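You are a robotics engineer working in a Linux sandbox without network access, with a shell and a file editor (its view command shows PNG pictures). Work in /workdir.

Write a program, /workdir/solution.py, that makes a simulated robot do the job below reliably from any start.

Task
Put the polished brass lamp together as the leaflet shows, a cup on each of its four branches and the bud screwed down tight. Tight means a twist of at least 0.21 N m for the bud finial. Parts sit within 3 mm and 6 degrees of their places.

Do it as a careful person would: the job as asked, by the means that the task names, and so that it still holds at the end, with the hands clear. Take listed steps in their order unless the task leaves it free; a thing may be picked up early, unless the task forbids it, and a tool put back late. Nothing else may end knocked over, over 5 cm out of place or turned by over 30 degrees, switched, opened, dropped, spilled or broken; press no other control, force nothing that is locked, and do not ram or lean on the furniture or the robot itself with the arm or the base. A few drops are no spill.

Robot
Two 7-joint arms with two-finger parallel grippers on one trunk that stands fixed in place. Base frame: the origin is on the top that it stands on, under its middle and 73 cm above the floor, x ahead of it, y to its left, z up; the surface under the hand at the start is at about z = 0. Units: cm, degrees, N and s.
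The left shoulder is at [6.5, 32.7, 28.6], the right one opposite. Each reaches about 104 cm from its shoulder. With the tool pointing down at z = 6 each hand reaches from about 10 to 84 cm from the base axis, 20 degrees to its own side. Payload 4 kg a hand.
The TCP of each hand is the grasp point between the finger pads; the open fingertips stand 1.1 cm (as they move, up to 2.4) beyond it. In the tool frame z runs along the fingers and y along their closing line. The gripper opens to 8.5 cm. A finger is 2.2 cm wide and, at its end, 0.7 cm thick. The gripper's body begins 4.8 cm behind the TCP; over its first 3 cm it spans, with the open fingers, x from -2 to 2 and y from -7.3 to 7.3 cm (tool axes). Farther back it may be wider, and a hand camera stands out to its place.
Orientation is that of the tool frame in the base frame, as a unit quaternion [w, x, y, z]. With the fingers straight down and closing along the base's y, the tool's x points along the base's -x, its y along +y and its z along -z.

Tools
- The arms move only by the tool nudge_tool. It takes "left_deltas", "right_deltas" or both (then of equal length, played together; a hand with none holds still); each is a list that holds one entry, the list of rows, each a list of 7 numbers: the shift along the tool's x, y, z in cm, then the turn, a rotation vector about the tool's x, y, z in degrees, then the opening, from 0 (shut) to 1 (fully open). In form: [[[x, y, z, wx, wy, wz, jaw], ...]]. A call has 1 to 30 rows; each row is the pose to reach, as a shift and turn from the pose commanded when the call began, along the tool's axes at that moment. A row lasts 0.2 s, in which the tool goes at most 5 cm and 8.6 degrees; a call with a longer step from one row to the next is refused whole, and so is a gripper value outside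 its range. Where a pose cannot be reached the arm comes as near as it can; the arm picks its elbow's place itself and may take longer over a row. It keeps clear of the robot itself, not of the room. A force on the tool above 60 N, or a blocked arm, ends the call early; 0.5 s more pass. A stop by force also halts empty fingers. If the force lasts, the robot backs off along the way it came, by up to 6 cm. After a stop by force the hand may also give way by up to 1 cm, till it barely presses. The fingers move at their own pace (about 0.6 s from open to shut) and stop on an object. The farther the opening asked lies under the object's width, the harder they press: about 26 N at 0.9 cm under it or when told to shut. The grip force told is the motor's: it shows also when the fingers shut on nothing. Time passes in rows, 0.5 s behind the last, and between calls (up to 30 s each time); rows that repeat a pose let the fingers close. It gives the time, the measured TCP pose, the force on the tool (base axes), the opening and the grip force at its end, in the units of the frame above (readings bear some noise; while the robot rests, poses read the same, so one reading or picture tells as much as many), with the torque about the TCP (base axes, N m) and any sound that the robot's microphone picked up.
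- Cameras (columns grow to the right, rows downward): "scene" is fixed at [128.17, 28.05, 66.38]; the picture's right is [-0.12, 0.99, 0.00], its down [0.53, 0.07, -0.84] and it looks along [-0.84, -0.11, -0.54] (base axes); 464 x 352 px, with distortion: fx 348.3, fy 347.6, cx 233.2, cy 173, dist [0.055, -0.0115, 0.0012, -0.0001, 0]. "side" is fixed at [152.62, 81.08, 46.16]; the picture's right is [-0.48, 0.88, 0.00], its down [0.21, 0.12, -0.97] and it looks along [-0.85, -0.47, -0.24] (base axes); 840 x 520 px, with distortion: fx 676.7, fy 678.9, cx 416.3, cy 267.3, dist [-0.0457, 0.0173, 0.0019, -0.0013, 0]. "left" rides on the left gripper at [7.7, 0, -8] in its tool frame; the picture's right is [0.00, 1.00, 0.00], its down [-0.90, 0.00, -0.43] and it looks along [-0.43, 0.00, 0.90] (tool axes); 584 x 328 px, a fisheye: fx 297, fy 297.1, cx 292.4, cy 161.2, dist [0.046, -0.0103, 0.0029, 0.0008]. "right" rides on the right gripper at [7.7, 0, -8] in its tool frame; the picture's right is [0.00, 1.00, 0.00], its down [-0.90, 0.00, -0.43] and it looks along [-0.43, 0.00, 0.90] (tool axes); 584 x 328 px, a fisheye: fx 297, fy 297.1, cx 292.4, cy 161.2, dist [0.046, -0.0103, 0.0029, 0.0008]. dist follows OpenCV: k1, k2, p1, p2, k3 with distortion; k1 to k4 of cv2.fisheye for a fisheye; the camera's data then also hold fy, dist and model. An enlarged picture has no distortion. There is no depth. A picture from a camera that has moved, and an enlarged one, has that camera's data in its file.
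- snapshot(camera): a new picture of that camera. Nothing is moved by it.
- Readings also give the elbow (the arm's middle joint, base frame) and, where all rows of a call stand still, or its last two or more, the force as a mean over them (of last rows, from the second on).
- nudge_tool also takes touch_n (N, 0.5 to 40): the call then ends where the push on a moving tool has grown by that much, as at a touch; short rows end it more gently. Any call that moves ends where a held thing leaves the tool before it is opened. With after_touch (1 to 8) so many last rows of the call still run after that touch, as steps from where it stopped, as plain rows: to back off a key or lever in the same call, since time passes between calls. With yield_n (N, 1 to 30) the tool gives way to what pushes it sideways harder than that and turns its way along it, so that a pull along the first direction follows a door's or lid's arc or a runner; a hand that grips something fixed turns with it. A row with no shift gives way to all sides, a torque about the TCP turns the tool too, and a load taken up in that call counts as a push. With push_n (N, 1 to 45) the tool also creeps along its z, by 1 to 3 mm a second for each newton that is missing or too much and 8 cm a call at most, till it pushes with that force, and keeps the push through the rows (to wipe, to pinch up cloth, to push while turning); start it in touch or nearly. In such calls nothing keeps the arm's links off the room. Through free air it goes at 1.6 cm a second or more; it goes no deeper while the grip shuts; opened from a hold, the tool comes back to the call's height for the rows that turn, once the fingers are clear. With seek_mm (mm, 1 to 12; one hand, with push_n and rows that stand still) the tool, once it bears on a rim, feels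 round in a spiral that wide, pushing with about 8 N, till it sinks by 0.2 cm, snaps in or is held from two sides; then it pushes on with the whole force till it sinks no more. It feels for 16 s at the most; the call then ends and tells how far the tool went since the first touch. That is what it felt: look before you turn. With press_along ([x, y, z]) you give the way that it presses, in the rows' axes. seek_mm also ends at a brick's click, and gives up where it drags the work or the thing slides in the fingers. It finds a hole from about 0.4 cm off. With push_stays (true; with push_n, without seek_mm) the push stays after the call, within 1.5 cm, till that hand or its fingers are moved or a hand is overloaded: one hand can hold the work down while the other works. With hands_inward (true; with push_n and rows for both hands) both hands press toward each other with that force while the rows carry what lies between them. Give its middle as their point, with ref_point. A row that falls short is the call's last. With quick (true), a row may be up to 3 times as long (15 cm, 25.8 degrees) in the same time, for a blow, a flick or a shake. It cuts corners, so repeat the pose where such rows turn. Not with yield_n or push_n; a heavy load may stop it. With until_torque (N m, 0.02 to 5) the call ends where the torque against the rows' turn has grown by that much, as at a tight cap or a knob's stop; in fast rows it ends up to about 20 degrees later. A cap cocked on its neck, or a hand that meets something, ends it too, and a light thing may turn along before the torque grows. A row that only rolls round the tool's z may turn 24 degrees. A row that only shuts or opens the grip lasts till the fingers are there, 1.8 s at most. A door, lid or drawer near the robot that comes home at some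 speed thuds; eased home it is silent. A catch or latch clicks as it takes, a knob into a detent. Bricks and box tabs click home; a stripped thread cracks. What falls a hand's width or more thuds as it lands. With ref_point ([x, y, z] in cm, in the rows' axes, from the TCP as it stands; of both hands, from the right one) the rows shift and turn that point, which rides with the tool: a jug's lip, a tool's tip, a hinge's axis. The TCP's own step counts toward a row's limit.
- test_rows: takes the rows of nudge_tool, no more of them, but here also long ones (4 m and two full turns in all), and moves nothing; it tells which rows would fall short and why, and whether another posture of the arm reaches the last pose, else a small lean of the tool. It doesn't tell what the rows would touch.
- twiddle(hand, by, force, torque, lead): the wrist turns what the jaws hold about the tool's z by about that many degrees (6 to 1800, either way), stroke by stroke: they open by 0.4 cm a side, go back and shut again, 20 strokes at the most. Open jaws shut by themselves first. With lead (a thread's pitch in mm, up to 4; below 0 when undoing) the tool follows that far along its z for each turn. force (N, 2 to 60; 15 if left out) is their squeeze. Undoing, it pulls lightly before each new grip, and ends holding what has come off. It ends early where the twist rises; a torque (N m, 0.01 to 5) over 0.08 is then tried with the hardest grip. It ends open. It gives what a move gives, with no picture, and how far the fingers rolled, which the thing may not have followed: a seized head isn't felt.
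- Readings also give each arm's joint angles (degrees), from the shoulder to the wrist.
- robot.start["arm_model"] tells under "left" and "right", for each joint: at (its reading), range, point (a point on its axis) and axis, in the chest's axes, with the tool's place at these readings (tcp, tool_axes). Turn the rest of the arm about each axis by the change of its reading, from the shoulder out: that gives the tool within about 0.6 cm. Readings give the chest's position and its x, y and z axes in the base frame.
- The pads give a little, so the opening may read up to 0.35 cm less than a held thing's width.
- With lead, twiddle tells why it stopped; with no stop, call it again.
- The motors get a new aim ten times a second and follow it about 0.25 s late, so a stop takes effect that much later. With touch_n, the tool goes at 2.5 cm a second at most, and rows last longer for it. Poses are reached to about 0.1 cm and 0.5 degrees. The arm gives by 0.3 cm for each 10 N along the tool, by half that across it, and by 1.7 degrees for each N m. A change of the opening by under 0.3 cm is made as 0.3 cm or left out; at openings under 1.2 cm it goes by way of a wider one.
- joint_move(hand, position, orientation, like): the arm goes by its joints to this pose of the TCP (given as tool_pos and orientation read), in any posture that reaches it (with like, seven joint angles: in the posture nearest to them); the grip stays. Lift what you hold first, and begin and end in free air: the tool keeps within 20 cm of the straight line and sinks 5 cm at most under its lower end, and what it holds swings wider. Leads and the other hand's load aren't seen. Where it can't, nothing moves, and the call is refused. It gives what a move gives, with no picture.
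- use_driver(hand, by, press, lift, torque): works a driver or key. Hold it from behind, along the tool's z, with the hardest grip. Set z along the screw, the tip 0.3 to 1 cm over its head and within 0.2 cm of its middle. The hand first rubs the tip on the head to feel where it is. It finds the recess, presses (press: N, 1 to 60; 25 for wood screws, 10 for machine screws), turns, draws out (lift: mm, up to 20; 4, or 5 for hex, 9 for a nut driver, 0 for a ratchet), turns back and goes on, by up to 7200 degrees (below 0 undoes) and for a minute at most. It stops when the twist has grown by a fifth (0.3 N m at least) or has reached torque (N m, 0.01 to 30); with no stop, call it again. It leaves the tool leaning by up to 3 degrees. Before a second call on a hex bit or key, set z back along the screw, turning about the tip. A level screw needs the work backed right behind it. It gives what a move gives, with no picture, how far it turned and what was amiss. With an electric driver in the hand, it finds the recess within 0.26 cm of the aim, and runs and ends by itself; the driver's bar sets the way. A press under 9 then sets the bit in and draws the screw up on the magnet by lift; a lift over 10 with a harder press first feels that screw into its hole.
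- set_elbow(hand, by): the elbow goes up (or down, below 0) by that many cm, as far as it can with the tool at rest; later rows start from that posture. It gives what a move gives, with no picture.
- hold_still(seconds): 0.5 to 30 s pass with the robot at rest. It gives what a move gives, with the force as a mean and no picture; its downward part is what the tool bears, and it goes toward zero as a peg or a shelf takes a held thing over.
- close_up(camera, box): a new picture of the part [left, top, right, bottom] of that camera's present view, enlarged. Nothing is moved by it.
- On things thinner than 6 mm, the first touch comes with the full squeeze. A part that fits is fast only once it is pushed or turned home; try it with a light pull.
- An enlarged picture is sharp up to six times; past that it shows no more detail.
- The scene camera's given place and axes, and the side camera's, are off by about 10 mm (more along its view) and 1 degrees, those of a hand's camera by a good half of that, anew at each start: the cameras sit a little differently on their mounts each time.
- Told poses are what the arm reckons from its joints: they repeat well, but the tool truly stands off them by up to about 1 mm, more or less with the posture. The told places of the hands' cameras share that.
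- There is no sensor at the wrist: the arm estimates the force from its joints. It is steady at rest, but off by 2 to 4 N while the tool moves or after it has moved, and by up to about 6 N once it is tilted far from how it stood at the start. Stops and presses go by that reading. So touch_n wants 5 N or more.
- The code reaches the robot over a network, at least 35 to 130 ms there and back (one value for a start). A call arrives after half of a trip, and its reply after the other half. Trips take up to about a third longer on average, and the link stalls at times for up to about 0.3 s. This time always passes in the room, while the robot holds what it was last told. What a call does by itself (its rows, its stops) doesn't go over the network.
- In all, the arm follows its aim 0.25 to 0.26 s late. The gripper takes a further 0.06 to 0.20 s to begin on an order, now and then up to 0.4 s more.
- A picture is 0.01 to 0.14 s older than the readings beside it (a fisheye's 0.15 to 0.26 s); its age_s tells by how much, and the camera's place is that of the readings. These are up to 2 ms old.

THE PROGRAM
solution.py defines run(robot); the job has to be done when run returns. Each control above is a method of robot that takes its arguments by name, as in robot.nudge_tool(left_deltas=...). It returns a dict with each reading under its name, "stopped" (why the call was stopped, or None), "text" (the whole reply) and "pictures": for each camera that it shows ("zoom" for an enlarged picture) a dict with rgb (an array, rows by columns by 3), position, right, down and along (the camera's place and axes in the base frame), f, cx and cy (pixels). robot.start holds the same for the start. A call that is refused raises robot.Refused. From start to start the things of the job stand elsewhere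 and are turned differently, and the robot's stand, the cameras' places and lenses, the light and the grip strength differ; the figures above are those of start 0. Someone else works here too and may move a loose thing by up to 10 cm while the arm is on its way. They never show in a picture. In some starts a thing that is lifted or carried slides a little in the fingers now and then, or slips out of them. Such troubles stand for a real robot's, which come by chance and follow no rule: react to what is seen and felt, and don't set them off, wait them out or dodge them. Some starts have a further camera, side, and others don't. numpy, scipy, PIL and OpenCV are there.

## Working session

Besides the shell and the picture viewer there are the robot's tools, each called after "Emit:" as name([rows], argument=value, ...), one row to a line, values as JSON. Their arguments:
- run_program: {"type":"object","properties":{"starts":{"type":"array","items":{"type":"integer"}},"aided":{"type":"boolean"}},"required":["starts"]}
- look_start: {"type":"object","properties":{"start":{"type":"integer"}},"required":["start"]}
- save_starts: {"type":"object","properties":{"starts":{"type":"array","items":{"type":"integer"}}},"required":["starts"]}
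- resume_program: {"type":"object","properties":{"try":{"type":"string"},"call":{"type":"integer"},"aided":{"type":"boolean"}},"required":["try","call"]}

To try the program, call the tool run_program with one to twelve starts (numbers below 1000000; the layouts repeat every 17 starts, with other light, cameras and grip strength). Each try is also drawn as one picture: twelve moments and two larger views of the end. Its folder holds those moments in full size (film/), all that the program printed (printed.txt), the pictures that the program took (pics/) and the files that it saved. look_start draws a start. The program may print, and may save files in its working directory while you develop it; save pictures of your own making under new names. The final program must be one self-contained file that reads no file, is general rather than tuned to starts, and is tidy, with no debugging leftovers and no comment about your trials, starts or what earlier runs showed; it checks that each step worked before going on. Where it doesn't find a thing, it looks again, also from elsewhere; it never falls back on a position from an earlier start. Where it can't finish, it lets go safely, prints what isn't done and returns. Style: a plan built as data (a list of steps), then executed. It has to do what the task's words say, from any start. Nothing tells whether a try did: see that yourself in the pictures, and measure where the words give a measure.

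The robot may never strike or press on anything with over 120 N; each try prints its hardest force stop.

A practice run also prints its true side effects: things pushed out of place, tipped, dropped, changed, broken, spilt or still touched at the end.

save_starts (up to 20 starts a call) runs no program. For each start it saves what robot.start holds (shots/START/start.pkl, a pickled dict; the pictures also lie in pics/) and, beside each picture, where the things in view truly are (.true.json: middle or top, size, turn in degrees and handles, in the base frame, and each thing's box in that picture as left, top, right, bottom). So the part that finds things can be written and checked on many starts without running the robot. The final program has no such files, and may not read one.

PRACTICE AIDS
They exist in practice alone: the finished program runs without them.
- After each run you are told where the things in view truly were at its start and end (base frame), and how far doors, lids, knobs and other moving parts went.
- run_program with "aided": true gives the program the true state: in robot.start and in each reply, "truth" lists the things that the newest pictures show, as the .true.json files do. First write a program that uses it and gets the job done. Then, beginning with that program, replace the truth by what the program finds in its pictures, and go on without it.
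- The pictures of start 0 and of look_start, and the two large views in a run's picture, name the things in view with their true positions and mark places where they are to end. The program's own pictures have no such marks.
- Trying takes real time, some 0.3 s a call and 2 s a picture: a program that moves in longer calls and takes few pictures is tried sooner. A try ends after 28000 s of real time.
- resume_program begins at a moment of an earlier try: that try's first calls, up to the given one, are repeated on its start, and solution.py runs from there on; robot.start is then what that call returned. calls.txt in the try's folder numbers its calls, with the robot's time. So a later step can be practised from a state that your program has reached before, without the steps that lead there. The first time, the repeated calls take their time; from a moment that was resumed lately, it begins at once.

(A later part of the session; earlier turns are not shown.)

```bash
cd /workdir; cat src/j_plan.py
```

```text
# ------------------------------------------------------------------------------------------------- gripping

BACK, RISE = 8.0, 7.0       # how far a hand comes in along its fingers, and how far it lifts a part
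# Turned parts are gripped at these heights and widths, the first of them for choice.
BANDS = {STOUT: [(2.07, 4.25)], HUB: [(1.25, 5.8)], SLIM: [(3.95, 2.6), (2.3, 2.3)], DISH: [(1.5, 2.2)],
         BUD: [(1.2, 3.05), (3.1, 2.3)], CUP: [(2.45, 4.3), (0.1, 2.4)]}
# A branch that lies flat is gripped by its edges: x, z, the slope of the closing line, the width, and the cost.
EDGES = [(0, -1, 0, 1.02, 0), (4.79, 1.23, -79, 4.06, 1), (5.4, 1.84, -42.5, 4.75, 1.5), (5.87, 1.27, 40, 5.18, 2),
         (3.8, 2.46, -43, 1.57, 2), (7.3, 2.3, 0, 1.78, 4)]


@dataclass(eq=False)
class Grip:
    """The tool's pose in a part's frame, the widths of the shut and the open fingers, and what the grip is good for."""
    tool: np.ndarray
    width: float
    opening: float
    cost: float
    final: bool
    slack: float = 0.0      # how far it may cut into the berths of things


def pinches(shape, point, closing, toward, width, leans, cost, final=-1, depths=(1.5, 0.9, 0.55)):
    """Grips about a point, the fingers pointing one way or leaning from it; up to the final lean they may seat it."""
    upright = frame(np.column_stack([np.cross(closing, toward), closing, toward]))
    for lean, depth, offset in product(leans, depths, (0, 0.45, -0.45)):
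        tool = shift(point) @ turn(lean * closing) @ upright @ shift((offset, 0, depth - fingertip(width)))
        skin = apply(inverse(tool), shape.skin[::3])
        if fingers(round(width + 0.25, 1)).distance(skin).min() < 0 or skin[abs(skin[:, 0]) < 2.5, 2].min() < -4.2:
            continue
        for play, flip in product((0.8, 0.35), (0, 180)):
            opening = round(width + 2 * play, 1)
            if fingers(opening).distance(np.concatenate([skin, skin + Z, skin + 2 * Z])).min() > 0.12:
                camera_below = (tool @ turn(flip * Z))[2, 0] < -0.4 and abs(lean) <= final
                drawbacks = (abs(lean - leans[0]) / 40 + 2.5 * (1 - depth / depths[0]) + abs(offset) + 3 * (0.8 - play)
                             + 1.5 * camera_below)
                yield Grip(tool @ turn(flip * Z), width, opening, cost + drawbacks, abs(lean) <= final)


@lru_cache
def grips(shape):
    found = []
    if shape is BRANCH:
        for x, z, cost in ((2.2, 1.5, 0), (3.5, 1.3, 1)):
            found += pinches(shape, (x, 0, z), Y, -Z, 0.7, (20, 0, 10, 35, 50, 70, 90, -20, -45), cost, 90)
        found += pinches(shape, (5.3, 0, -0.2), Y, -Z, 0.7, (0, 20, -20, 45, -45, 70, -70), 1, depths=(0.9,))
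        for side, (x, z, slope, width, cost) in product((1, -1), EDGES):
            found += pinches(shape, (x, 0, z), apply(turn(-slope * Y), X), side * Y, width, (0, 15, -15, 30, -30), cost,
                             depths=(0.5, 0.3, 0.15))
        return found
    leans = (50, 40, 60, 75, 90, 0, 20) if shape in (STOUT, HUB) else (0, 15, 30, 45, 60, 70, 80, 90, 105)
    for rank, (height, width) in enumerate(BANDS[shape]):
        found += pinches(shape, height * Z, Y, -Z, width, (*leans, 120, 135), 3 * rank,
                         105 if shape is BUD else -1 if rank else 90, (1.5, 0.9, 0.55, 0.3))
    return found


def alike(shape, pose):
    """The poses in which a part fills the same room; for a turned one, the first has its y level."""
    if shape is BRANCH:
        return pose[None]
    level = np.degrees(np.arctan2(pose[2, 1], pose[2, 0])) if pose[2, 2] < 0.999 else 0
    return np.array([pose @ turn((level + spin) * Z) for spin in range(0, 360, 15)])


def stances(hand, contacts, grip, rise, obstacles):
    """Where the hand can come in open to each pose and go up shut, or the other way about.

    Gives, for both flips of the wrist, the cost and the postures at the outer and at the upper end.
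    """
    costs, ends = np.full((len(contacts), 2), np.inf), np.zeros((2, len(contacts), 2, 7))
    live, room = np.flatnonzero(contacts[:, 2, 2] < 0.3), np.full(len(contacts), 0.6)
    path = [(shift(up * Z), np.eye(4), grip.width) for up in np.linspace(0, rise, int(rise / 2.5) + 1)]
    path[1:1] = [(np.eye(4), shift(-back * Z), grip.opening) for back in (0, 1.5, 4, BACK)]
    for before, after, width in path:
        tools, spheres = before @ contacts[live] @ after, hand_spheres(round(width, 1))
        room[live] = np.minimum(room[live], hand_gaps(tools, spheres, obstacles, GRAZE, 0.6).min(0))
        live = live[room[live] >= -grip.slack]
        if not len(live):
            return costs, ends
    postures, strain = hand.arm.solve(np.array([contacts[live] @ shift(-BACK * Z), shift(rise * Z) @ contacts[live],
                                                contacts[live]]))
    strain = np.where(np.ptp(postures, axis=0).max(-1) < 50, strain.max(0), np.inf).reshape(len(live), 2, -1)
    postures = postures.reshape(3, len(live), 2, -1, 7)
    for swivel in np.argsort(strain, axis=-1).transpose(2, 0, 1)[:4]:
        possible = np.isfinite(np.take_along_axis(strain, swivel[..., None], -1)[..., 0])
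        n, flip = np.nonzero(np.isinf(costs[live]) & possible)
        if len(n):
            clear = hand.arm.link_gaps(postures[:, n, flip, swivel[n, flip]], obstacles, GRAZE).min((0, 1)) > 1
            n, flip = n[clear], flip[clear]
            costs[live[n], flip] = strain[n, flip, swivel[n, flip]] + 3 * (0.6 - room[live[n]])
            ends[:, live[n], flip] = postures[:2, n, flip, swivel[n, flip]]
    return costs, ends


@dataclass
class Stance:
    """One way for a hand to use a grip: the part's pose, and the arm's postures behind the grip and above it."""
    hand: Hand
    grip: Grip
    pose: np.ndarray
    outer: np.ndarray
    upper: np.ndarray
    cost: float

    @property
    def contact(self):
        return self.pose @ self.grip.tool


class Reach:
    """How a hand can use each of some grips on a part at each of some poses, with either flip of its wrist."""

    def __init__(self, hand, poses, choice, rise, without=None, alone=True):
        obstacles = hand.scene.things(without, hand.held, hand.other.held) + [hand.other.parked()] * alone
        self.hand, self.poses, self.grips = hand, np.array(poses), list(choice)
        costs, ends = np.full((len(choice), len(poses), 2), np.inf), np.zeros((2, len(choice), len(poses), 2, 7))
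        for size in {(grip.width, grip.opening) for grip in choice}:
            group = [k for k, grip in enumerate(choice) if (grip.width, grip.opening) == size]
            contacts = self.poses @ np.array([choice[k].tool for k in group])[:, None]
            cost, end = stances(hand, contacts.reshape(-1, 4, 4), choice[group[0]], rise, obstacles)
            costs[group], ends[:, group] = cost.reshape(len(group), -1, 2), end.reshape(2, len(group), -1, 2, 7)
        self.costs = costs.reshape(len(choice), 2 * len(poses))
        self.outer, self.upper = ends.reshape(2, len(choice), 2 * len(poses), 7)

    def feasible(self):
        return [grip for grip, costs in zip(self.grips, self.costs) if np.isfinite(costs).any()]

    def onward(self, grip, postures):
        """The least cost of carrying the part to one of the poses, from each of the postures."""
        if grip not in self.grips:
            return np.full(len(postures), np.inf)
        k = self.grips.index(grip)
        return np.min(self.costs[k] + cdist(postures, self.upper[k], "chebyshev") / 60, axis=1)

    def ranked(self, extra=0):
        """The stances, the cheapest first, with extra costs by grip and by pose and flip."""
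        costs = self.costs + extra
        for k, n in zip(*np.unravel_index(np.argsort(costs, axis=None), costs.shape)):
            if np.isfinite(costs[k, n]):
                yield Stance(self.hand, self.grips[k], self.poses[n // 2], self.outer[k, n], self.upper[k, n],
                             costs[k, n])

    def nearest(self, extra=0):
        """The stances, ranked also by their grips and by the way to them, with extra costs by pose."""
        by_grip = np.reshape([grip.cost for grip in self.grips], (-1, 1))
        by_pose = np.repeat(extra + np.zeros(len(self.poses)), 2)
        return self.ranked(by_grip + by_pose + abs(self.upper - self.hand.posture).max(-1) / 60)


@lru_cache(maxsize=None)
def compatible(giving, taking):
    """Whether one hand can come in and grip a part while the other holds it, and the first can then draw back."""
    def clear(giver_width, go, taker_width, come):
        giver, width = giving.tool @ shift(-go * Z), round(giver_width, 1)
        return clearance(placed(taking.tool @ shift(-come * Z), hand_spheres(round(taker_width, 1))),
                         [Thing(fingers(width), giver, 0.45), Balls(placed(giver, hand_spheres(width)), 0.45)]) >= 0

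    return all(clear(giving.width, 0, taking.opening, back) and clear(giving.opening, back, taking.width, 0)
               for back in (0, 1.2, 2.5, 5))


def free_spots(scene, part):
    """Level places with room for a part and the fingers around it, the handiest first."""
    spots = np.array([(x, y, 0) for x, y in product(np.arange(12, 70, 3.0), np.arange(-54, 55, 3.0))])
    ring = (part.shape.radius + 1) * Lathe.spokes(1, 0.5)
    levels = scene.ground((spots[:, None] + ring).reshape(-1, 3)).reshape(len(spots), -1)
    spots[:, 2] = levels[:, 0]
    room = np.min([thing.distance(spots + height * Z) for thing, height in product(scene.things(part), (1.2, 4))
                   if thing.shape is not PARTS_BOARD], axis=0) - part.shape.radius
    costs = np.linalg.norm(spots - (42, 0, 0), axis=1) / 10 - np.minimum(room, 10) / 2
    costs[(np.ptp(levels, axis=1) > 0) | (scene.table.distance(*spots.T[:2]) > -9) | (room < 3)] = np.inf
    found = []
    while np.isfinite(costs.min()) and len(found) < 6:
        found.append(spots[costs.argmin()])
        costs[np.linalg.norm(spots - found[-1], axis=1) < 9] = np.inf
    return found


# ------------------------------------------------------------------------------------------------- planning

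HOME = 0.2      # the height above its seat up to which a part counts as home
MEETING_POINTS = [(48, 0, 24), (44, 16, 26), (44, -16, 26), (36, 0, 36)]      # within reach of both arms


@dataclass
class Seat:
    """Where a kind of part is to sit on a thing, and how far it goes down from where the two first meet."""
    shape: Shape
    base: Thing
    at: np.ndarray
    depth: float

    @property
    def pose(self):
        return tipped(self.base.pose @ self.at, Z, self.depth * Z)

    @property
    def rise(self):
        """The height above the seat at which the part is clear of the rod's top."""
        return FOOT.height + 3.5 - apply(self.pose, self.shape.corners)[:, 2].min()

    @property
    def near(self):
        """The height above the seat from which the part, once let go, slides home by itself."""
        return HOME if self.shape is BRANCH else np.clip(self.depth / 2.5, HOME, 0.8)

    def offset(self, pose):
        """How far a part at this pose is beside the seat, and how far above it."""
        gap = (pose - self.pose)[:3, 3]
        return np.linalg.norm(gap[:2]), gap[2]

    def matched(self, pose):
        """The seat's pose, turned about its axis like this one if the part is round."""
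        x = (inverse(self.pose) @ tipped(pose, Z))[:2, 0]
        return self.pose @ turn(np.degrees(np.arctan2(x[1], x[0])) * (self.shape is not BRANCH) * Z)

    def reach(self, hand, choice):
        return Reach(hand, alike(self.shape, self.pose), [grip for grip in choice if grip.final], self.rise)


def takers(giving, seating):
    """The best few grips with which the other hand can take a part over and then seat it."""
    ranked = sorted(seating.feasible(), key=lambda grip: grip.cost + seating.costs[seating.grips.index(grip)].min())
    return list(islice((grip for grip in ranked if compatible(giving, grip)), 6))


def rests(scene, part, rank):
    """Poses just above free places from which a part settles into one of its ways of resting, and the cost of each."""
    way = resting(part.shape, 16 * (part.shape is CUP))[rank]       # a cup is laid rim first, to leave the hand room
    poses = [(shift(spot + 0.25 * Z) @ pose, k / 2) for k, spot in enumerate(free_spots(scene, part))
             for yawed in way[::1 if part.shape is BRANCH else 6 if way[0][2, 2] > 0.99 else 2]
             for pose in alike(part.shape, yawed)]
    return np.array([pose for pose, _ in poses]), np.array([cost for _, cost in poses])


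def hemmed_in(hands, seat):
    """The loose parts near a seat that no hand could grip once it is taken."""
    scene, coming = hands[0].scene, Thing(seat.shape, seat.pose)
    scene.lamp.append(coming)
    parts = [part for part in scene.loose if np.linalg.norm((part.middle - coming.middle)[:2]) < 15 and not any(
        Reach(hand, alike(part.shape, part.pose), grips(part.shape), RISE, part).feasible() for hand in hands)]
    scene.lamp.remove(coming)
    return parts


def choose(hands, parts, seat, failed):
    """The part to take next, of some that are alike, and the stance for it; or none.

    It is best to seat the part with the same grip; else it is passed to the other hand, stood upright, laid on its
    side, or just brought into the open. Grips near the poses of the tool that have failed are put last.
    """
    scene, shape = hands[0].scene, parts[0].shape
    takings = [(part, Reach(hand, alike(shape, part.pose), grips(shape), RISE, part))
               for part, hand in product(parts, hands)]

    def usable(hand):
        return list(dict.fromkeys(grip for _, taking in takings if taking.hand is hand for grip in taking.feasible()))

    @cache
    def leaving(hand, rank, count):
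        return Reach(hand, rests(scene, parts[0], rank)[0][:count], usable(hand), RISE)

    seating = cache(lambda hand: seat.reach(hand, grips(shape) if shape is BRANCH else usable(hand)))
    passable = cache(lambda hand, grip: shape is BRANCH and bool(takers(grip, seating(hand.other))))
    tiers = {0: lambda hand, grip, postures: seating(hand).onward(grip, postures),
             8: lambda hand, grip, postures: 0 if passable(hand, grip) else np.inf,
             12: lambda hand, grip, postures: leaving(hand, 0, 48).onward(grip, postures),
             20: lambda hand, grip, postures: leaving(hand, 1, 288).onward(grip, postures),
             36: lambda hand, grip, postures: 0}
    options = []
    for surcharge, onward in list(tiers.items())[0 if shape is seat.shape else 2:]:
        if any(stance.cost < surcharge + 3 for _, stance in options):
            break
        for part, taking in takings:
            extra = np.full(taking.costs.shape, np.inf)
            for grip in taking.feasible():
                k, contacts = taking.grips.index(grip), np.repeat(taking.poses @ grip.tool, 2, axis=0)
                extra[k] = surcharge + grip.cost + onward(taking.hand, grip, taking.upper[k]) + sum(
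                    12 * (abs(contacts - pose)[:, :3] < (0.4, 0.4, 0.4, 1.5)).all((1, 2)) for pose in failed)
            options += [(part, stance) for stance in islice(taking.ranked(extra), 1)]
    return min(options, key=lambda option: option[1].cost, default=None)


def meetings(giver, seat):
    """Where one hand can hold its part out to the other: pairs of its posture and the taker's stance, best first."""
    taker, scene = giver.other, giver.scene
    seating = seat.reach(taker, grips(seat.shape))
    choice = takers(giver.as_held, seating)
    tools = np.array([shift(spot) @ facing(-bearing(azimuth, slant), X) @ turn(roll * Z) for spot, azimuth, slant, roll
                      in product(MEETING_POINTS, range(0, 360, 30), (25, 50, 75), range(0, 360, 30))])
    postures, costs = giver.postures(tools, scene.things(giver.held))
    fair = np.flatnonzero(costs < 4)
    if not choice or not len(fair):
        return
    taking = Reach(taker, tools[fair] @ giver.hold, choice, 0, giver.held, alone=False)
    extra = [grip.cost + seating.onward(grip, upper) + np.repeat(costs[fair], 2)
             for grip, upper in zip(choice, taking.upper)]
    for stance in islice(taking.ranked(extra), 200):
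        posture = postures[fair[abs(taking.poses - stance.pose).sum((1, 2)).argmin()]]
        held_out = Balls(giver.arm.bulk(posture), 2)
        if clearance(taker.arm.bulk(np.array([stance.outer, stance.upper])), [held_out]).min() > 0:
            yield posture, stance
```

```bash
cd /workdir; cat src/k_skills.py
```

```text
# --------------------------------------------------------------------------------------------------- skills

# The leeway of a part on the table, in the other hand or on the lamp, in the own fingers, and of what takes a part.
LAID, ALOFT, PINCHED = (0.6, 0.6, 0.15, 3, 3, 12), (0.3, 0.3, 0.3, 4, 4, 4), (0.4, 0.05, 0.4, 1.5, 8, 1.5)
TAKING = {FOOT: (0.2, 0.2, 0.03, 0.2, 0.2, 1), HUB: (0.2, 0.2, 0.05, 0.5, 0.5, 6), BRANCH: (0.3, 0.3, 0.1, 1, 1, 3)}
SLIDING = (0.06, 0.06, 0.4, 1, 1, 2)      # of a part on its seat
HOVER = 1.8     # how high a part is held over the mouth of its seat while it is lined up


def glance(hand, thing):
    return hand.look(thing.middle, 2 * thing.shape.radius + 3)


def locate(thing, views, leeway, reaches=COARSE):
    """The pose near the expected one at which the views show a thing, or none."""
    if not views:
        return None
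    hand = views[-1].hand
    screens = [*hand.scene.things(thing, *hand.scene.fixtures), hand.other.fingers]
    pose, support = fit(views, thing.shape, thing.pose, leeway, reaches, screens)
    if thing.shape is HUB and not thing.riders and leeway is not ASKEW:
        pose = by_sockets(views, pose, screens)
    log('      locate', thing.shape.name, untwist(inverse(thing.pose) @ pose).round(2), 'support %.2f' % support, 'brass %.2f' % brass_share(views[-1], thing.shape, pose, screens), pose[:3, 3], 'v', views[-1].n)  #DEV
    return pose if support > SEEN else None


def follow(thing, views, leeway, reaches=COARSE, doubted=None):
    """Correct where a thing is; if the views do not show it there, it (or what it is part of) has to be looked for."""
    pose = locate(thing, views, leeway, reaches)
    if pose is None:
        (doubted or thing).sure = False
        raise Trouble(f"the {thing.shape.name} is not where it was")
    thing.move(pose)


def find_held(hand, views, leeway):
    """Correct how the held part sits in the fingers, also if it has slid. Tells whether the views show it."""
    part = hand.held
    screens = [*hand.scene.stand, *hand.scene.lamp] + [hand.fingers] * (views[0].hand is not hand)

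    def attempt(x, z, swing, least=0.2):
        start = hand.pose @ twist((x, 0, z, 0, swing, 0)) @ hand.hold
        return fit(views, part.shape, start, np.maximum(leeway, least), COARSE, screens, hand.pose[:3, :3])

    def search(*swings):
        pose, support = best(attempt(*slid) for slid in product((0, 0.7, -0.7), (0, 0.7, -0.7), swings))
        return pose, support if support > PLAIN else support - 0.06      # a faint match may be one by chance

    pose, support = attempt(0, 0, 0, least=0)
    if support < PLAIN or not close(pose, part.pose, 0.35, 5):
        pose, support = best([(pose, support), search(0, 14, -14)])
    if support < PLAIN:
        pose, support = best([(pose, support), search(28, -28, 44, -44)])
    log('      measure', len(views), part.shape.name, untwist(inverse(hand.pose) @ pose @ inverse(hand.hold)).round(2), 'support %.2f' % support, pose[:3, 3], 'v', views[-1].n)  #DEV
    if support > SEEN:
        part.pose, hand.hold = pose, inverse(hand.pose) @ pose
    return support > SEEN


def measure(hand):
    """Look at the held part with the hand's own camera."""
    part = hand.held
    part.sure = find_held(hand, [glance(hand, part)], PINCHED)
    if not part.sure:
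        raise Trouble(f"the {part.shape.name} is not seen in the fingers")


def come_in(stance, part, leeway):
    """From behind a part, look and bring the open fingers around it. Gives the part's pose in them."""
    hand, views, tool = stance.hand, [], inverse(part.pose) @ stance.contact
    for back in (3.5, 2.5):
        views.append(glance(hand, part))
        follow(part, views, leeway)
        if leeway is LAID:
            part.pose = hand.scene.rested(part.shape, part.pose)
        part.sure = fit(views[-1:], part.shape, part.pose, ASKEW, NEAR)[1] > SEEN / 2      # it is still there
        if not part.sure or not close(part.pose @ tool, stance.contact, 0.6, 8):
            hand.slide(stance.contact @ shift(-BACK * Z))
            raise Trouble(f"the {part.shape.name} has shifted")
        hand.slide(part.pose @ tool @ shift(-back * Z))
    if not hand.slide(part.pose @ tool, 0.3, touch_n=8):
        part.sure = False
        hand.slide(hand.aim @ shift(-BACK * Z), 1.5)
        raise Trouble(f"the fingers met something on their way to the {part.shape.name}")
    return inverse(tool)


def grasp(stance, part, leeway):
    hand, hold = stance.hand, come_in(stance, part, leeway)
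    hand.set_fingers(0)
    hand.grip = stance.grip
    if abs(hand.width - stance.grip.width) > min(0.45, stance.grip.width / 2):
        part.sure = False
        release(hand)
        raise Trouble(f"the fingers missed the {part.shape.name}")
    hand.held, hand.hold = part, hold


def release(hand):
    """Let go and draw back along the fingers."""
    hand.held = None
    hand.set_fingers(hand.grip.opening)
    hand.slide(hand.aim @ shift(-BACK * Z), 1.5)


def get_behind(stance):
    stance.hand.other.park()
    stance.hand.prepare(stance.grip.opening)
    if not stance.hand.travel(stance.outer):
        raise Trouble(f"the {stance.hand.side} arm has no way to its grip")


def take(stance, part):
    get_behind(stance)
    grasp(stance, part, LAID)
    stance.hand.slide(shift(RISE * Z) @ stance.hand.aim, 1.0)
    measure(stance.hand)


def at_lamp(hands, part, choice, rise):
    """Get behind a part that is on the lamp, for one of these grips. Gives the stance."""
    options = [stance for hand in hands
               for stance in islice(Reach(hand, alike(part.shape, part.pose), choice, rise, part).nearest(), 1)]
    if not options:
        raise Trouble(f"the {part.shape.name} cannot be gripped on the lamp")
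    stance = min(options, key=lambda stance: stance.cost)
    get_behind(stance)
    return stance


def take_off(hands, part, seat):
    """Lift a part that has stuck above its seat off the lamp again."""
    rise = seat.rise - seat.offset(part.pose)[1]
    stance = at_lamp(hands, part, [grip for grip in grips(part.shape) if grip.final], rise)
    grasp(stance, part, ALOFT)
    stance.hand.slide(shift(rise * Z) @ stance.hand.aim, 0.5)


def lower(hand, level, marks, touch=6, wiggle=0):
    """Lead the held part straight down past a level till it touches, slowly about the marked heights above it."""
    start, poses = hand.aim @ hand.hold, []
    height = start[2, 3] - level
    while height > -0.8:
        height -= 0.1 if any(-0.9 < height - mark < 0.6 for mark in marks) else 0.45
        sway = turn(wiggle * bearing(60 * len(poses), 90))
        poses.append(shift((level + height - start[2, 3]) * Z) @ start @ sway @ inverse(hand.hold))
    hand.glide(poses, touch_n=touch)


def set_down(hand, rank):
    """Leave the held part in a free place, in its first, second or third way of resting. Tells whether it could."""
    part, (poses, costs) = hand.held, rests(hand.scene, hand.held, rank)
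    stance = len(poses) and hand.reach(Reach(hand, poses, [hand.as_held], RISE).nearest(costs), "upper")
    if not stance:
        return False
    with suppress(Trouble):
        measure(hand)
        hand.slide(shift(2 * Z) @ stance.pose @ inverse(hand.hold))
    lower(hand, stance.pose[2, 3] - 0.25, [0])
    release(hand)
    follow(part, [glance(hand, part)], LAID)
    return True


def put_away(hand):
    """Leave the held part on the table, resting as steadily as the grip allows."""
    hand.grip.cost += 1     # so that a grip that leads nowhere is not taken over and over
    if not any(set_down(hand, rank) for rank in range(3)):
        raise Trouble(f"there is no place for the {hand.held.shape.name}")


def hand_over(giver, seat):
    """Pass the held part to the other hand, in a grip that suits the seat. Tells whether that worked."""
    taker, part = giver.other, giver.held
    for posture, stance in islice(meetings(giver, seat), 3):
        taker.park()
        if not giver.travel(posture):
            continue
        measure(giver)
        giver.slide(stance.pose @ inverse(giver.hold))
        taker.prepare(stance.grip.opening)
        if taker.travel(stance.outer):
            try:
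                grasp(stance, part, ALOFT)
            except Trouble as trouble:
                print(trouble)
                continue
            release(giver)
            giver.park()
            measure(taker)
            return True
    taker.park()
    for grip in grips(part.shape):
        grip.cost += 3 * (grip.width == giver.grip.width)
    return False


def onlookers(stance, seat):
    """The hands that watch a part go onto its seat, each in its place: the free one from two sides, or the holder."""
    hand, watcher, spheres = stance.hand, stance.hand.other, hand_spheres(stance.grip.opening)
    path = np.array([stance.contact @ shift(-BACK * Z), *(shift(up * Z) @ stance.contact for up in range(0, 18, 4))])
    claimed = Balls(np.concatenate([*placed(path, spheres), hand.arm.links(stance.outer)]), 3)
    hovering, target = (shift((seat.depth + HOVER) * Z) @ pose for pose in (stance.contact, seat.pose))
    target, screens = target[:3, 3], [Balls(placed(hovering, spheres), 0)]
    watcher.prepare(OPEN)
    tools = np.concatenate([viewpoints(watcher, target, slants, distance, (0, 30, -30), screens)
                            for slants, distance in (((50, 62, 74), 25), ((42, 62), 34))])
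    rays = (tools @ watcher.camera)[:, :3, 3] - target
    end_on = ramp(abs(unit(rays * (1, 1, 0)) @ seat.base.pose[:3, 0]), 0.75, 0.95) * (seat.base.shape is BRANCH)
    drawbacks = np.linalg.norm(rays, axis=1) / 3 + 5 * end_on
    likeness = 3 * ramp(parallax(watcher, tools, target, (hovering @ hand.camera)[:3, 3]), 70, 20)
    for _ in range(2):
        if watcher.visit(tools, drawbacks + likeness, [claimed]):
            yield watcher
            angles = parallax(watcher, tools, target, watcher.eye)
            likeness = np.where(angles > 35, 6 * ramp(angles, 70, 35), np.inf)
    yield hand


def whole_lamp(hand):
    return hand.look(apply(hand.scene.lamp[0].pose, 12 * Z), 28)


def register(views, base, reaches=NEAR):
    """Correct the pose of views from one place so that they show a thing of the lamp where it is reckoned to be."""
    seen = locate(base, views, ASKEW, reaches)
    for view in views if seen is not None else []:
        view.told = base.pose @ inverse(seen) @ view.told
    return views


def sight_seat(views, seat, reaches):
    """Correct where the thing that takes a part is; where the views show too little of it, go by the whole crown."""
    pose, watcher = locate(seat.base, views, TAKING[seat.base.shape], reaches), views[0].hand
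    if pose is not None:
        seat.base.move(pose)
    elif seat.base.shape is not FOOT and not watcher.held:
        follow_crown(views, watcher.scene)


def line_up(stance, seat):
    """Bring the held part down to just above its seat and see exactly how the two stand. Gives an onlooker."""
    hand, part, scene, eyes = stance.hand, stance.hand.held, stance.hand.scene, onlookers(stance, seat)
    measure(hand)
    eye = next(eyes)
    sights = [[whole_lamp(eye)]]
    follow(scene.lamp[0], sights[0], FLAT, WIDE[2:] + NEAR)
    sight_seat(sights[0], seat, COARSE)
    if not Reach(hand, [seat.matched(part.pose)], [hand.as_held], seat.rise).feasible():
        raise Trouble(f"the {part.shape.name} or the lamp has shifted")
    hand.slide(shift((seat.depth + HOVER) * Z) @ seat.matched(part.pose) @ inverse(hand.hold))
    measure(hand)
    sights[0].append(eye.look(part.pose[:3, 3], 12))
    sights += [[whole_lamp(second), second.look(part.pose[:3, 3], 12)] for second in islice(eyes, 1)]
    sight_seat([view for views in sights for view in register(views, scene.column(), COARSE[1:])], seat, NEAR)
    find_held(hand, [register(views, seat.base)[-1] for views in sights], ALOFT)
    if angle(part.pose[:3, 2], Z) > 8:
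        raise Trouble(f"the {part.shape.name} has turned in the fingers")
    return eye


def is_down(part, seat, eye, height):
    """Whether an onlooker, or else the hand that holds it, sees the part upright and so near above its seat."""
    pose = locate(part, register([whole_lamp(eye)], seat.base), SLIDING)
    if pose is None and eye.other.held:
        measure(eye.other)
        pose = part.pose
    log('      home?', pose is not None and np.round(seat.offset(pose), 2))  #DEV
    if pose is None or angle(pose[:3, 2], Z) > 5:
        return False
    beside, above = seat.offset(pose)
    return beside < 0.6 and -0.4 < above < height


def insert(hand, seat, eye):
    """Lower the held part home from above its seat, feeling for the way in if it stands on the rim."""
    part, goal = hand.held, seat.matched(hand.held.pose)

    def height():
        return seat.offset(part.pose)[1]

    for aside in (0 * X, *(0.2 * bearing(azimuth, 90) for azimuth in (0, 180, 60, 240, 120, 300))):
        hand.settle(shift(aside + (seat.depth + 0.7) * Z) @ goal)
        lower(hand, goal[2, 3], [seat.depth, 0])
        log('      short %.2f' % height())  #DEV
        if height() < seat.depth - (0.7 if part.shape is BRANCH else 0.3):
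            break
    else:
        hand.scene.lamp[0].sure = False
        raise Trouble(f"the {part.shape.name} did not find its way in")
    for touch, wiggle in ((12, 0), (12, 1), (16, 1.5)):
        if height() < seat.near + 0.3 and is_down(part, seat, eye, seat.near):
            return
        lower(hand, goal[2, 3], [height(), 0], touch, wiggle)
        measure(hand)
        log('      pushed %.2f' % height())  #DEV
        if angle(part.pose[:3, 2], Z) > 5:
            raise Trouble(f"the {part.shape.name} has turned in the fingers")
    if not is_down(part, seat, eye, seat.near):
        raise Trouble(f"the {part.shape.name} did not go home")


def put_on(hand, seat):
    """Put the held part on its seat and let go. Tells whether the grip allows it."""
    part, foot, seating = hand.held, hand.scene.lamp[0], seat.reach(hand, [hand.as_held])
    square_to_post = np.cos(4 * np.radians(angle(seating.poses[:, :3, 0], foot.pose[:3, 3] * (1, 1, 0)))) + 1
    hand.other.park()
    stance = hand.reach(seating.nearest(3 * square_to_post * (part.shape is HUB)), "upper")
    if not stance:
        return False
    try:
        eye = line_up(stance, seat)
        insert(hand, seat, eye)
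    except Trouble:
        hand.slide(shift((seat.rise - seat.offset(part.pose)[1]) * Z) @ hand.aim if hand.held
                   else hand.aim @ shift(-BACK * Z), 0.5)
        raise
    release(hand)
    part.pose, part.sure = seat.matched(part.pose), False
    if not is_down(part, seat, eye, HOME):
        raise Trouble(f"the {part.shape.name} is not seen on its seat")
    hand.other.park()
    return True


def screw_down(hands, bud, torque):
    """Turn the bud from above till it stands firm against more than the torque. Tells whether it did."""
    upright = [grip for grip in grips(BUD) if grip.tool[2, 2] < -0.999 and abs(grip.tool[0, 3]) < 0.1]
    stance = at_lamp(hands, bud, [grip for grip in upright if grip.width > 3], 0)
    hand, firm = stance.hand, False
    come_in(stance, bud, ALOFT)
    hand.grip = stance.grip
    for margin in (1.45, 1.45, 1.45, 1.45, 1.45, 1.3, 1.3, 1.2, 1.2):       # less, should the fingers slip
        rolled, stopped = hand.twiddle(1800, margin * torque)
        if firm := stopped and rolled < 20:
            hand.twiddle(10, 1.8 * torque)
            break
    hand.opening = stance.grip.opening
    hand.slide(hand.aim @ shift(-BACK * Z), 1.5)
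    return firm
```

```bash
cd /workdir; cat src/l_job.py; cat src/g_hand.py
```

```text
# ------------------------------------------------------------------------------------------------------ job

@dataclass
class Survey:
    """Find the foot, on which all else is built, and the loose parts."""
    name: str

    def advance(self, job):
        """Do the next thing that the step needs. Tells whether the step is over."""
        find_loose(job.hands, KIT, get_bearings(job.hands))
        job.built[self.name] = job.scene.lamp[0]
        return True


@dataclass
class Put:
    """Put a part on what an earlier step put in place: at this pose in its frame, from so high above it."""
    name: str
    shape: Shape
    on: str
    at: np.ndarray
    depth: float

    def advance(self, job):
        seat = Seat(self.shape, job.built[self.on], self.at, self.depth)
        for hand in job.hands:
            if part := hand.held:
                job.clear_up_doubts()
                if part.shape is self.shape and part.sure and put_on(hand, seat):
                    return job.adopt(self.name, part, seat)
                return job.regrip(hand, seat)
        if part := job.fallen_onto(seat):
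            if seat.offset(part.pose)[1] < HOME:
                return job.adopt(self.name, part, seat)
            return take_off(job.hands, part, seat)
        job.clear_up_doubts()
        return job.fetch(seat)


@dataclass
class Tighten:
    """Screw down what an earlier step put on the rod, to this height and with this torque in N m."""
    name: str
    part: str
    height: float
    torque: float

    def advance(self, job):
        bud, foot = job.built[self.part], job.built["foot"]
        job.clear_up_doubts()
        firm = screw_down(job.hands, bud, self.torque)
        views = inspect(job.hands, apply(foot.pose, 14 * Z), (35, 50))
        follow(foot, views, FLAT)
        bud.pose = foot.pose @ shift(self.height * Z)
        follow(bud, views, SLIDING, doubted=foot)
        if not firm or bud.pose[2, 3] > self.height + 0.3:
            raise Trouble("the bud is not down and tight")
        job.built[self.name] = bud
        return True


@dataclass
class Check:
    """See that the parts of these steps are still on their seats; where one is not, its step is to do again."""
    name: str
    parts: list

    def advance(self, job):
        foot = job.built["foot"]
        job.clear_up_doubts()
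        views = inspect(job.hands, apply(foot.pose, 12 * Z))
        follow(foot, views, FLAT)
        for name in self.parts:
            if locate(job.built[name], views, ALOFT) is None:
                job.disown(name)
        if all(name in job.built for name in self.parts):
            job.built[self.name] = foot
        return True


def on_rod(name, shape, height):
    return Put(name, shape, "foot", shift(height * Z), FOOT.height - height)


PLAN = [
    Survey("foot"),
    on_rod("stout stem", STOUT, 5.4),
    on_rod("hub", HUB, 9.4),
    *(Put(f"branch {k}", BRANCH, "hub", socket, 1.7) for k, socket in enumerate(SOCKETS, 1)),
    on_rod("slim stem", SLIM, 11.6),
    on_rod("dish", DISH, 16.6),
    on_rod("bud", BUD, 19.75),
    Tighten("tightening the bud", "bud", 19.0, 0.21),
    *(Put(f"cup {k}", CUP, f"branch {k}", shift(PIN), 1.0) for k in (1, 2, 3, 4)),
    Check("last look", [f"cup {k}" for k in (1, 2, 3, 4)])]


class Job:
    """The hands, what is known of the table, and how far the lamp has got."""

    def __init__(self, robot):
        self.scene = Scene()
        self.hands = left, right = Hand(robot, "left", self.scene), Hand(robot, "right", self.scene)
        left.other, right.other = right, left
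        self.built, self.failed = {}, []

    def left_to_do(self):
        return [step for step in PLAN if step.name not in self.built]

    def missing(self):
        """The kinds of the parts that are neither on the lamp nor in a hand."""
        kinds = list(KIT)
        for part in self.scene.lamp[1:] + [hand.held for hand in self.hands if hand.held]:
            kinds.remove(part.shape)
        return kinds

    def clear_up_doubts(self):
        """Look for the lamp and for loose parts that were not where they should be, or not seen well."""
        scene, held, searched = self.scene, [hand.held for hand in self.hands], False
        if not scene.lamp[0].sure:
            find_lamp(self.hands)
        scene.floor = LOW
        for _ in KIT:
            doubtful = [part for part in scene.loose if not part.sure and part not in held]
            if doubtful and not review(self.hands, doubtful[0].middle):
                doubtful[0].sure = True
                if not searched:
                    find_loose(self.hands, self.missing())
                searched = True
        scene.floor = GRAZE

    def fallen_onto(self, seat):
        """The part, if one has left the fingers above this seat and is now seen on it."""
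        for part in self.scene.loose:
            if part.shape is seat.shape and not part.sure and seat.offset(part.pose)[0] < 1.5:
                views = inspect(self.hands, apply(seat.pose, seat.shape.middle), (35, 50))
                for height in np.arange(0, min(seat.depth, 1.7), 0.6):
                    trial = Thing(part.shape, shift(height * Z) @ seat.matched(part.pose))
                    pose = locate(trial, views, (0.1, 0.1, 0.4, 2, 2, 10))
                    if pose is not None:
                        part.pose, part.sure = pose, True
                        return part
        return None

    def fetch(self, seat):
        """Pick up a part for the seat, but first any part that it would hem in.

        If none is free, the fingers may brush a neighbour, or that is taken away.
        """
        scene = self.scene
        parts = [part for part in scene.loose if part.shape is seat.shape]
        if not parts:
            find_loose(self.hands, self.missing())
            raise Trouble(f"no {seat.shape.name} was seen")
        urgent = [(BERTH, [other]) for other in hemmed_in(self.hands, seat)]
        neighbours = [(BERTH, [other]) for other in scene.loose if other not in parts
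                      and any(np.linalg.norm(other.middle - part.middle) < 10 for part in parts)]
        for berth, choice in [*urgent, (BERTH, parts), (-0.15, parts), *neighbours]:
            for thing in [scene.fixtures[0], *scene.loose]:
                thing.berth = berth
            if option := choose(self.hands, choice, seat, self.failed):
                break
        else:
            for part in parts:
                part.sure = False
            raise Trouble(f"no {seat.shape.name} can be gripped")
        part, stance = option
        log('   take', stance.hand.side, _pp(part.pose), 'lean %.0f' % angle(stance.grip.tool[:3, 2], -Z), 'w', stance.grip.width, 'cost %.1f' % stance.cost, 'tool', stance.contact[:3, 2])  #DEV
        self.failed.append(stance.contact)
        take(stance, part)
        self.failed.pop()

    def regrip(self, hand, seat):
        """Get rid of a grip that does not suit the seat."""
        if not (hand.held.shape is seat.shape is BRANCH and hand.held.sure and hand_over(hand, seat)):
            put_away(hand)

    def adopt(self, name, part, seat):
        log('   seated', untwist(inverse(seat.matched(part.pose)) @ part.pose).round(2))  #DEV
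        part.pose, part.berth, part.sure = seat.matched(part.pose), BERTH, True
        self.scene.loose.remove(part)
        self.scene.lamp.append(part)
        seat.base.riders.append(part)
        self.built[name] = part
        return True

    def disown(self, name):
        part = self.built.pop(name)
        self.scene.lamp.remove(part)
        self.scene.loose.append(part)
        part.sure = False
        for thing in self.scene.lamp:
            thing.riders = [rider for rider in thing.riders if rider is not part]

    def do(self, step):
        for hand in self.hands:
            hand.visited.clear()
        for _ in range(20):
            _checkpoint(self)  #DEV
            try:
                if step.advance(self):
                    return
            except (Trouble, self.hands[0].robot.Refused) as trouble:
                print(f"{step.name}: {trouble}")
                log('TROUBLE', trouble)  #DEV
        raise Trouble("too many attempts")

    def withdraw(self):
        """Put down what is still held, and take the hands away."""
        for hand in self.hands:
            try:
                if hand.held:
                    put_away(hand)
                hand.park()
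            except (Trouble, hand.robot.Refused) as trouble:
                print(trouble)


def run(robot):
    job = Job(robot)
    try:
        for _ in range(len(PLAN) + 8):
            if job.left_to_do():
                job.do(job.left_to_do()[0])
    except Exception as trouble:        # whatever it was, the hands still have to let go safely
        print(f"Giving up: {trouble}.")
    job.withdraw()
    left = ", ".join(step.name for step in job.left_to_do())
    print(f"Not done: {left}." if left else "The lamp is put together.")
# ---------------------------------------------------------------------------------------------------- hands

OPEN = 8.53


def facing(direction, top):
    """Axes whose z runs along the direction and whose x leans toward top."""
    z = unit(direction)
    y = unit(np.cross(z, top))
    return frame(np.column_stack([np.cross(y, z), y, z]))


def bearing(azimuth, slant):
    """The unit vector that leans from straight up by the slant."""
    return (turn(azimuth * Z) @ turn(slant * Y))[:3, 2]


class Hand:
    """One arm with its gripper and camera."""

    def __init__(self, robot, side, scene):
        self.robot, self.side, self.scene, self.arm, self.other = robot, side, scene, Arm(side), None
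        self.read(robot.start)
        self.lens = robot.start["pictures"][side]
        self.camera, self.mount, self.gains = inverse(self.pose) @ told_camera(self.lens), np.eye(4), np.ones(3)
        self.aim, self.opening, self.settled, self.visited = self.pose, OPEN, True, []
        self.held, self.hold, self.grip = None, None, None      # the thing in the fingers, its pose in them, and how
        self.home = self.arm.solve(shift((24, 54 * self.arm.outward, 46)) @ facing(-Z, X))
        self.home = self.home[0][self.home[1].argmin()]

    def read(self, reply):
        w, *xyz = reply[f"{self.side}_orientation"]
        self.pose = frame(Rotation.from_quat([*xyz, w]).as_matrix(), reply[f"{self.side}_tool_pos"])
        self.posture = np.array(reply[f"{self.side}_joint angles"], float)
        self.width = reply[f"{self.side}_grip_width"]

    def note(self, reply, aim):
        """Take in the reply to a move. Where the tool did not get to its aim, it goes on from where it is."""
        self.read(reply)
        self.aim = self.pose if reply["stopped"] or not close(aim, self.pose, 0.25, 1) else aim
        self.settled = False
        if self.held:
            self.held.pose = self.pose @ self.hold
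            if self.width < self.grip.width / 2 or "left the tool" in (reply["stopped"] or ""):
                raise self.lose()
        return reply

    @property
    def as_held(self):
        """The grip as it has turned out."""
        return replace(self.grip, tool=inverse(self.hold), slack=0.1)

    def lose(self):
        """Open the fingers and reckon that the part has fallen. Gives the trouble to raise."""
        part, self.held = self.held, None
        part.pose, part.sure = shift((self.scene.ground(part.middle)[0] - part.bounds[0][2]) * Z) @ part.pose, False
        self.set_fingers(self.grip.opening)
        return Trouble(f"the {part.shape.name} has left the fingers")

    # Moving

    def glide(self, poses, **options):
        """Lead the tool through the poses, a row each. Tells whether it got through."""
        for k in range(0, len(poses), 30):
            back, rows = inverse(self.aim), poses[k:k + 30]
            deltas = [[*untwist(back @ pose).tolist(), float(np.clip(self.opening / OPEN, 0, 1))] for pose in rows]
            reply = self.note(self.robot.nudge_tool(**{f"{self.side}_deltas": [deltas]}, **options), rows[-1])
            if reply["stopped"] or not close(self.pose, rows[-1], 1, 4):
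                return False
        return True

    def slide(self, goal, step=2.5, **options):
        return self.glide(between(self.aim, goal, step, 3 * step), **options)

    def settle(self, goal):
        """Bring the held part to a pose, working off what the joints' friction leaves of a short move."""
        self.slide(goal @ inverse(self.hold))
        for _ in range(2):
            miss = (goal - self.held.pose)[:3, 3] * (1, 1, 0)
            if np.linalg.norm(miss) > 0.04:
                self.slide(shift(miss) @ self.aim)

    def rise(self, height):
        """Go straight up to this height, if nothing known is in the way."""
        poses = between(self.aim, shift(max(height - self.aim[2, 3], 0) * Z) @ self.aim, 2.5, 5)
        room = clearance(placed(np.array([self.aim, *poses]), self.spheres()), self.obstacles())
        if room.min() >= min(room[0], 0) - 0.05:
            self.glide(poses)

    def set_fingers(self, opening):
        self.opening = opening
        self.glide([self.aim] * 2)

    def twiddle(self, degrees, torque):
        """Screw on what is between the fingers. Gives how far they rolled, and whether the torque was reached."""
        reply = self.robot.twiddle(hand=self.side, by=degrees, force=20, torque=torque, lead=PITCH)
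        self.read(reply)
        self.aim, self.settled = self.pose, False
        return reply["fingers rolled"], "twist" in (reply["stopped"] or "")

    def prepare(self, opening):
        """Set the empty fingers, after going home if there is no room for that here."""
        room = clearance(placed(self.pose, hand_spheres(opening)), self.obstacles(), GRAZE)
        if opening > self.opening and room < 0.3:
            self.park()
        if opening != self.opening:
            self.set_fingers(opening)

    @property
    def fingers(self):
        return Thing(fingers(round(self.width, 1)), self.pose)

    def spheres(self):
        """The hand with what it holds, in the tool's frame."""
        own = hand_spheres(round(self.width, 1))
        return np.concatenate([own, placed(self.hold, part_spheres(self.held.shape))]) if self.held else own

    def body(self, berth=3.0):
        """The whole arm, as an obstacle to the other one."""
        return Balls(np.concatenate([placed(self.pose, self.spheres()), self.arm.links(self.posture)]), berth)

    def obstacles(self):
        return [*self.scene.things(self.held, self.other.held), self.other.body()]

    def postures(self, tools, obstacles):
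        """For each pose of the tool the best clear posture, and its cost (infinite where there is none)."""
        options, strain = self.arm.solve(tools)
        strain[hand_gaps(tools, self.spheres(), obstacles, self.scene.floor).min(0) < Route.MARGIN] = np.inf
        fair = np.isfinite(strain)
        clear = self.arm.link_gaps(options[fair], obstacles, self.scene.floor).min(0) >= Route.MARGIN
        strain[fair] += np.where(clear, 0, np.inf)
        costs = strain + abs(options - self.posture).max(-1) / 150
        return options[np.arange(len(tools)), costs.argmin(1)], costs.min(1)

    def travel(self, posture):
        """Swing the arm to a posture, clear of all that is known. Tells whether there was a way."""
        refused = []
        while len(refused) < 5 and sum(np.array_equal(stop, posture) for stop in refused) < 2:
            route = Route(self.arm, self.spheres(), self.obstacles(), self.scene.floor)
            stops = route.find(self.posture, posture, refused)
            for stop in stops:
                tool = self.arm.forward(stop)[1]
                x, y, z, w = Rotation.from_matrix(tool[:3, :3]).as_quat().tolist()
                try:
                    reply = self.robot.joint_move(hand=self.side, position=tool[:3, 3].tolist(),
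                                                  orientation=[w, x, y, z], like=stop.tolist())
                except self.robot.Refused:
                    refused.append(stop)
                    break
                if self.note(reply, tool)["stopped"]:
                    raise Trouble(f"the {self.side} arm was stopped on its way: {reply['stopped']}")
            else:
                return bool(stops)
        return False

    def reach(self, stances, end):
        """Go to the named end of the first stance, of a few, to which there is a way. Gives that stance, or none."""
        return next((stance for stance in islice(stances, 4) if self.travel(getattr(stance, end))), None)

    def visit(self, tools, extra=0, avoid=()):
        """Go to the handiest of these poses, each at an extra cost, rather not twice. Tells whether there was a way."""
        if not len(tools):
            return False
        tools = np.array(tools)
        postures, costs = self.postures(tools, [*self.obstacles(), *avoid])
        costs += extra + sum(ramp(np.linalg.norm(tools[:, :3, 3] - place, axis=1), 14, 4) for place in self.visited)
        for _ in range(6):
            k = costs.argmin()
            if np.isinf(costs[k]):
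                break
            if self.travel(postures[k]):
                self.visited.append(self.pose[:3, 3])
                return True
            costs[abs(postures - postures[k]).max(1) < 30] = np.inf
        return False

    def parked(self):
        """The arm at its home, as an obstacle to the other one."""
        tool = self.arm.forward(self.home)[1]
        return Balls(np.concatenate([placed(tool, hand_spheres(OPEN)), self.arm.links(self.home)]), 3.0)

    def park(self):
        """Get out of the other arm's way, if need be after that arm has gone home itself."""
        for hand in (self, self.other, self):
            if (abs(hand.posture - hand.home).max() < 12 or hand.travel(hand.home)) and hand is self:
                return
        raise Trouble(f"the {self.side} arm has no way home")

    # Looking

    @property
    def eye(self):
        return (self.pose @ self.camera)[:3, 3]

    def looking(self, target, direction, distance, top, pan=0):
        """The tool's pose at which the camera, off from the target in this direction, looks at it (or so far aside)."""
        eye = shift(target + distance * unit(direction)) @ facing(-unit(direction), top) @ turn(90 * Z) @ turn(pan * Y)
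        return eye @ inverse(self.camera @ self.mount)

    def zoom(self, box):
        if not self.settled:
            self.read(self.robot.hold_still(seconds=0.5))
            self.settled = True
        return self.robot.close_up(camera=self.side, box=[int(v) for v in box])["pictures"]["zoom"]

    def look(self, target, size):
        """An enlarged view of so many cm around a point."""
        ray, lens = apply(inverse(self.pose @ self.camera @ self.mount), target), self.lens
        off = np.radians(angle(ray, Z))
        middle = (lens["cx"], lens["cy"]) + unit(ray[:2]) * lens["f"] * off * np.polyval(
            [*lens["dist"][::-1], 1], off ** 2)
        half, frame_size = max(lens["f"] * size / 2 / np.linalg.norm(ray), 30), np.array(lens["rgb"].shape[1::-1])
        middle = np.clip(middle, 0, frame_size)
        return View(self.zoom([*np.maximum(middle - half, 0), *np.minimum(middle + half, frame_size)]), self)

    def panorama(self):
        height, width = self.lens["rgb"].shape[:2]
        columns = (0.09 * width, 0.52 * width), (0.48 * width, 0.91 * width)
        rows = (0, 0.6 * height), (0.4 * height, height)
        return View(stitched([self.zoom((left, top, right, bottom))
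                              for top, bottom in rows[::-1] for left, right in columns]), self)
```

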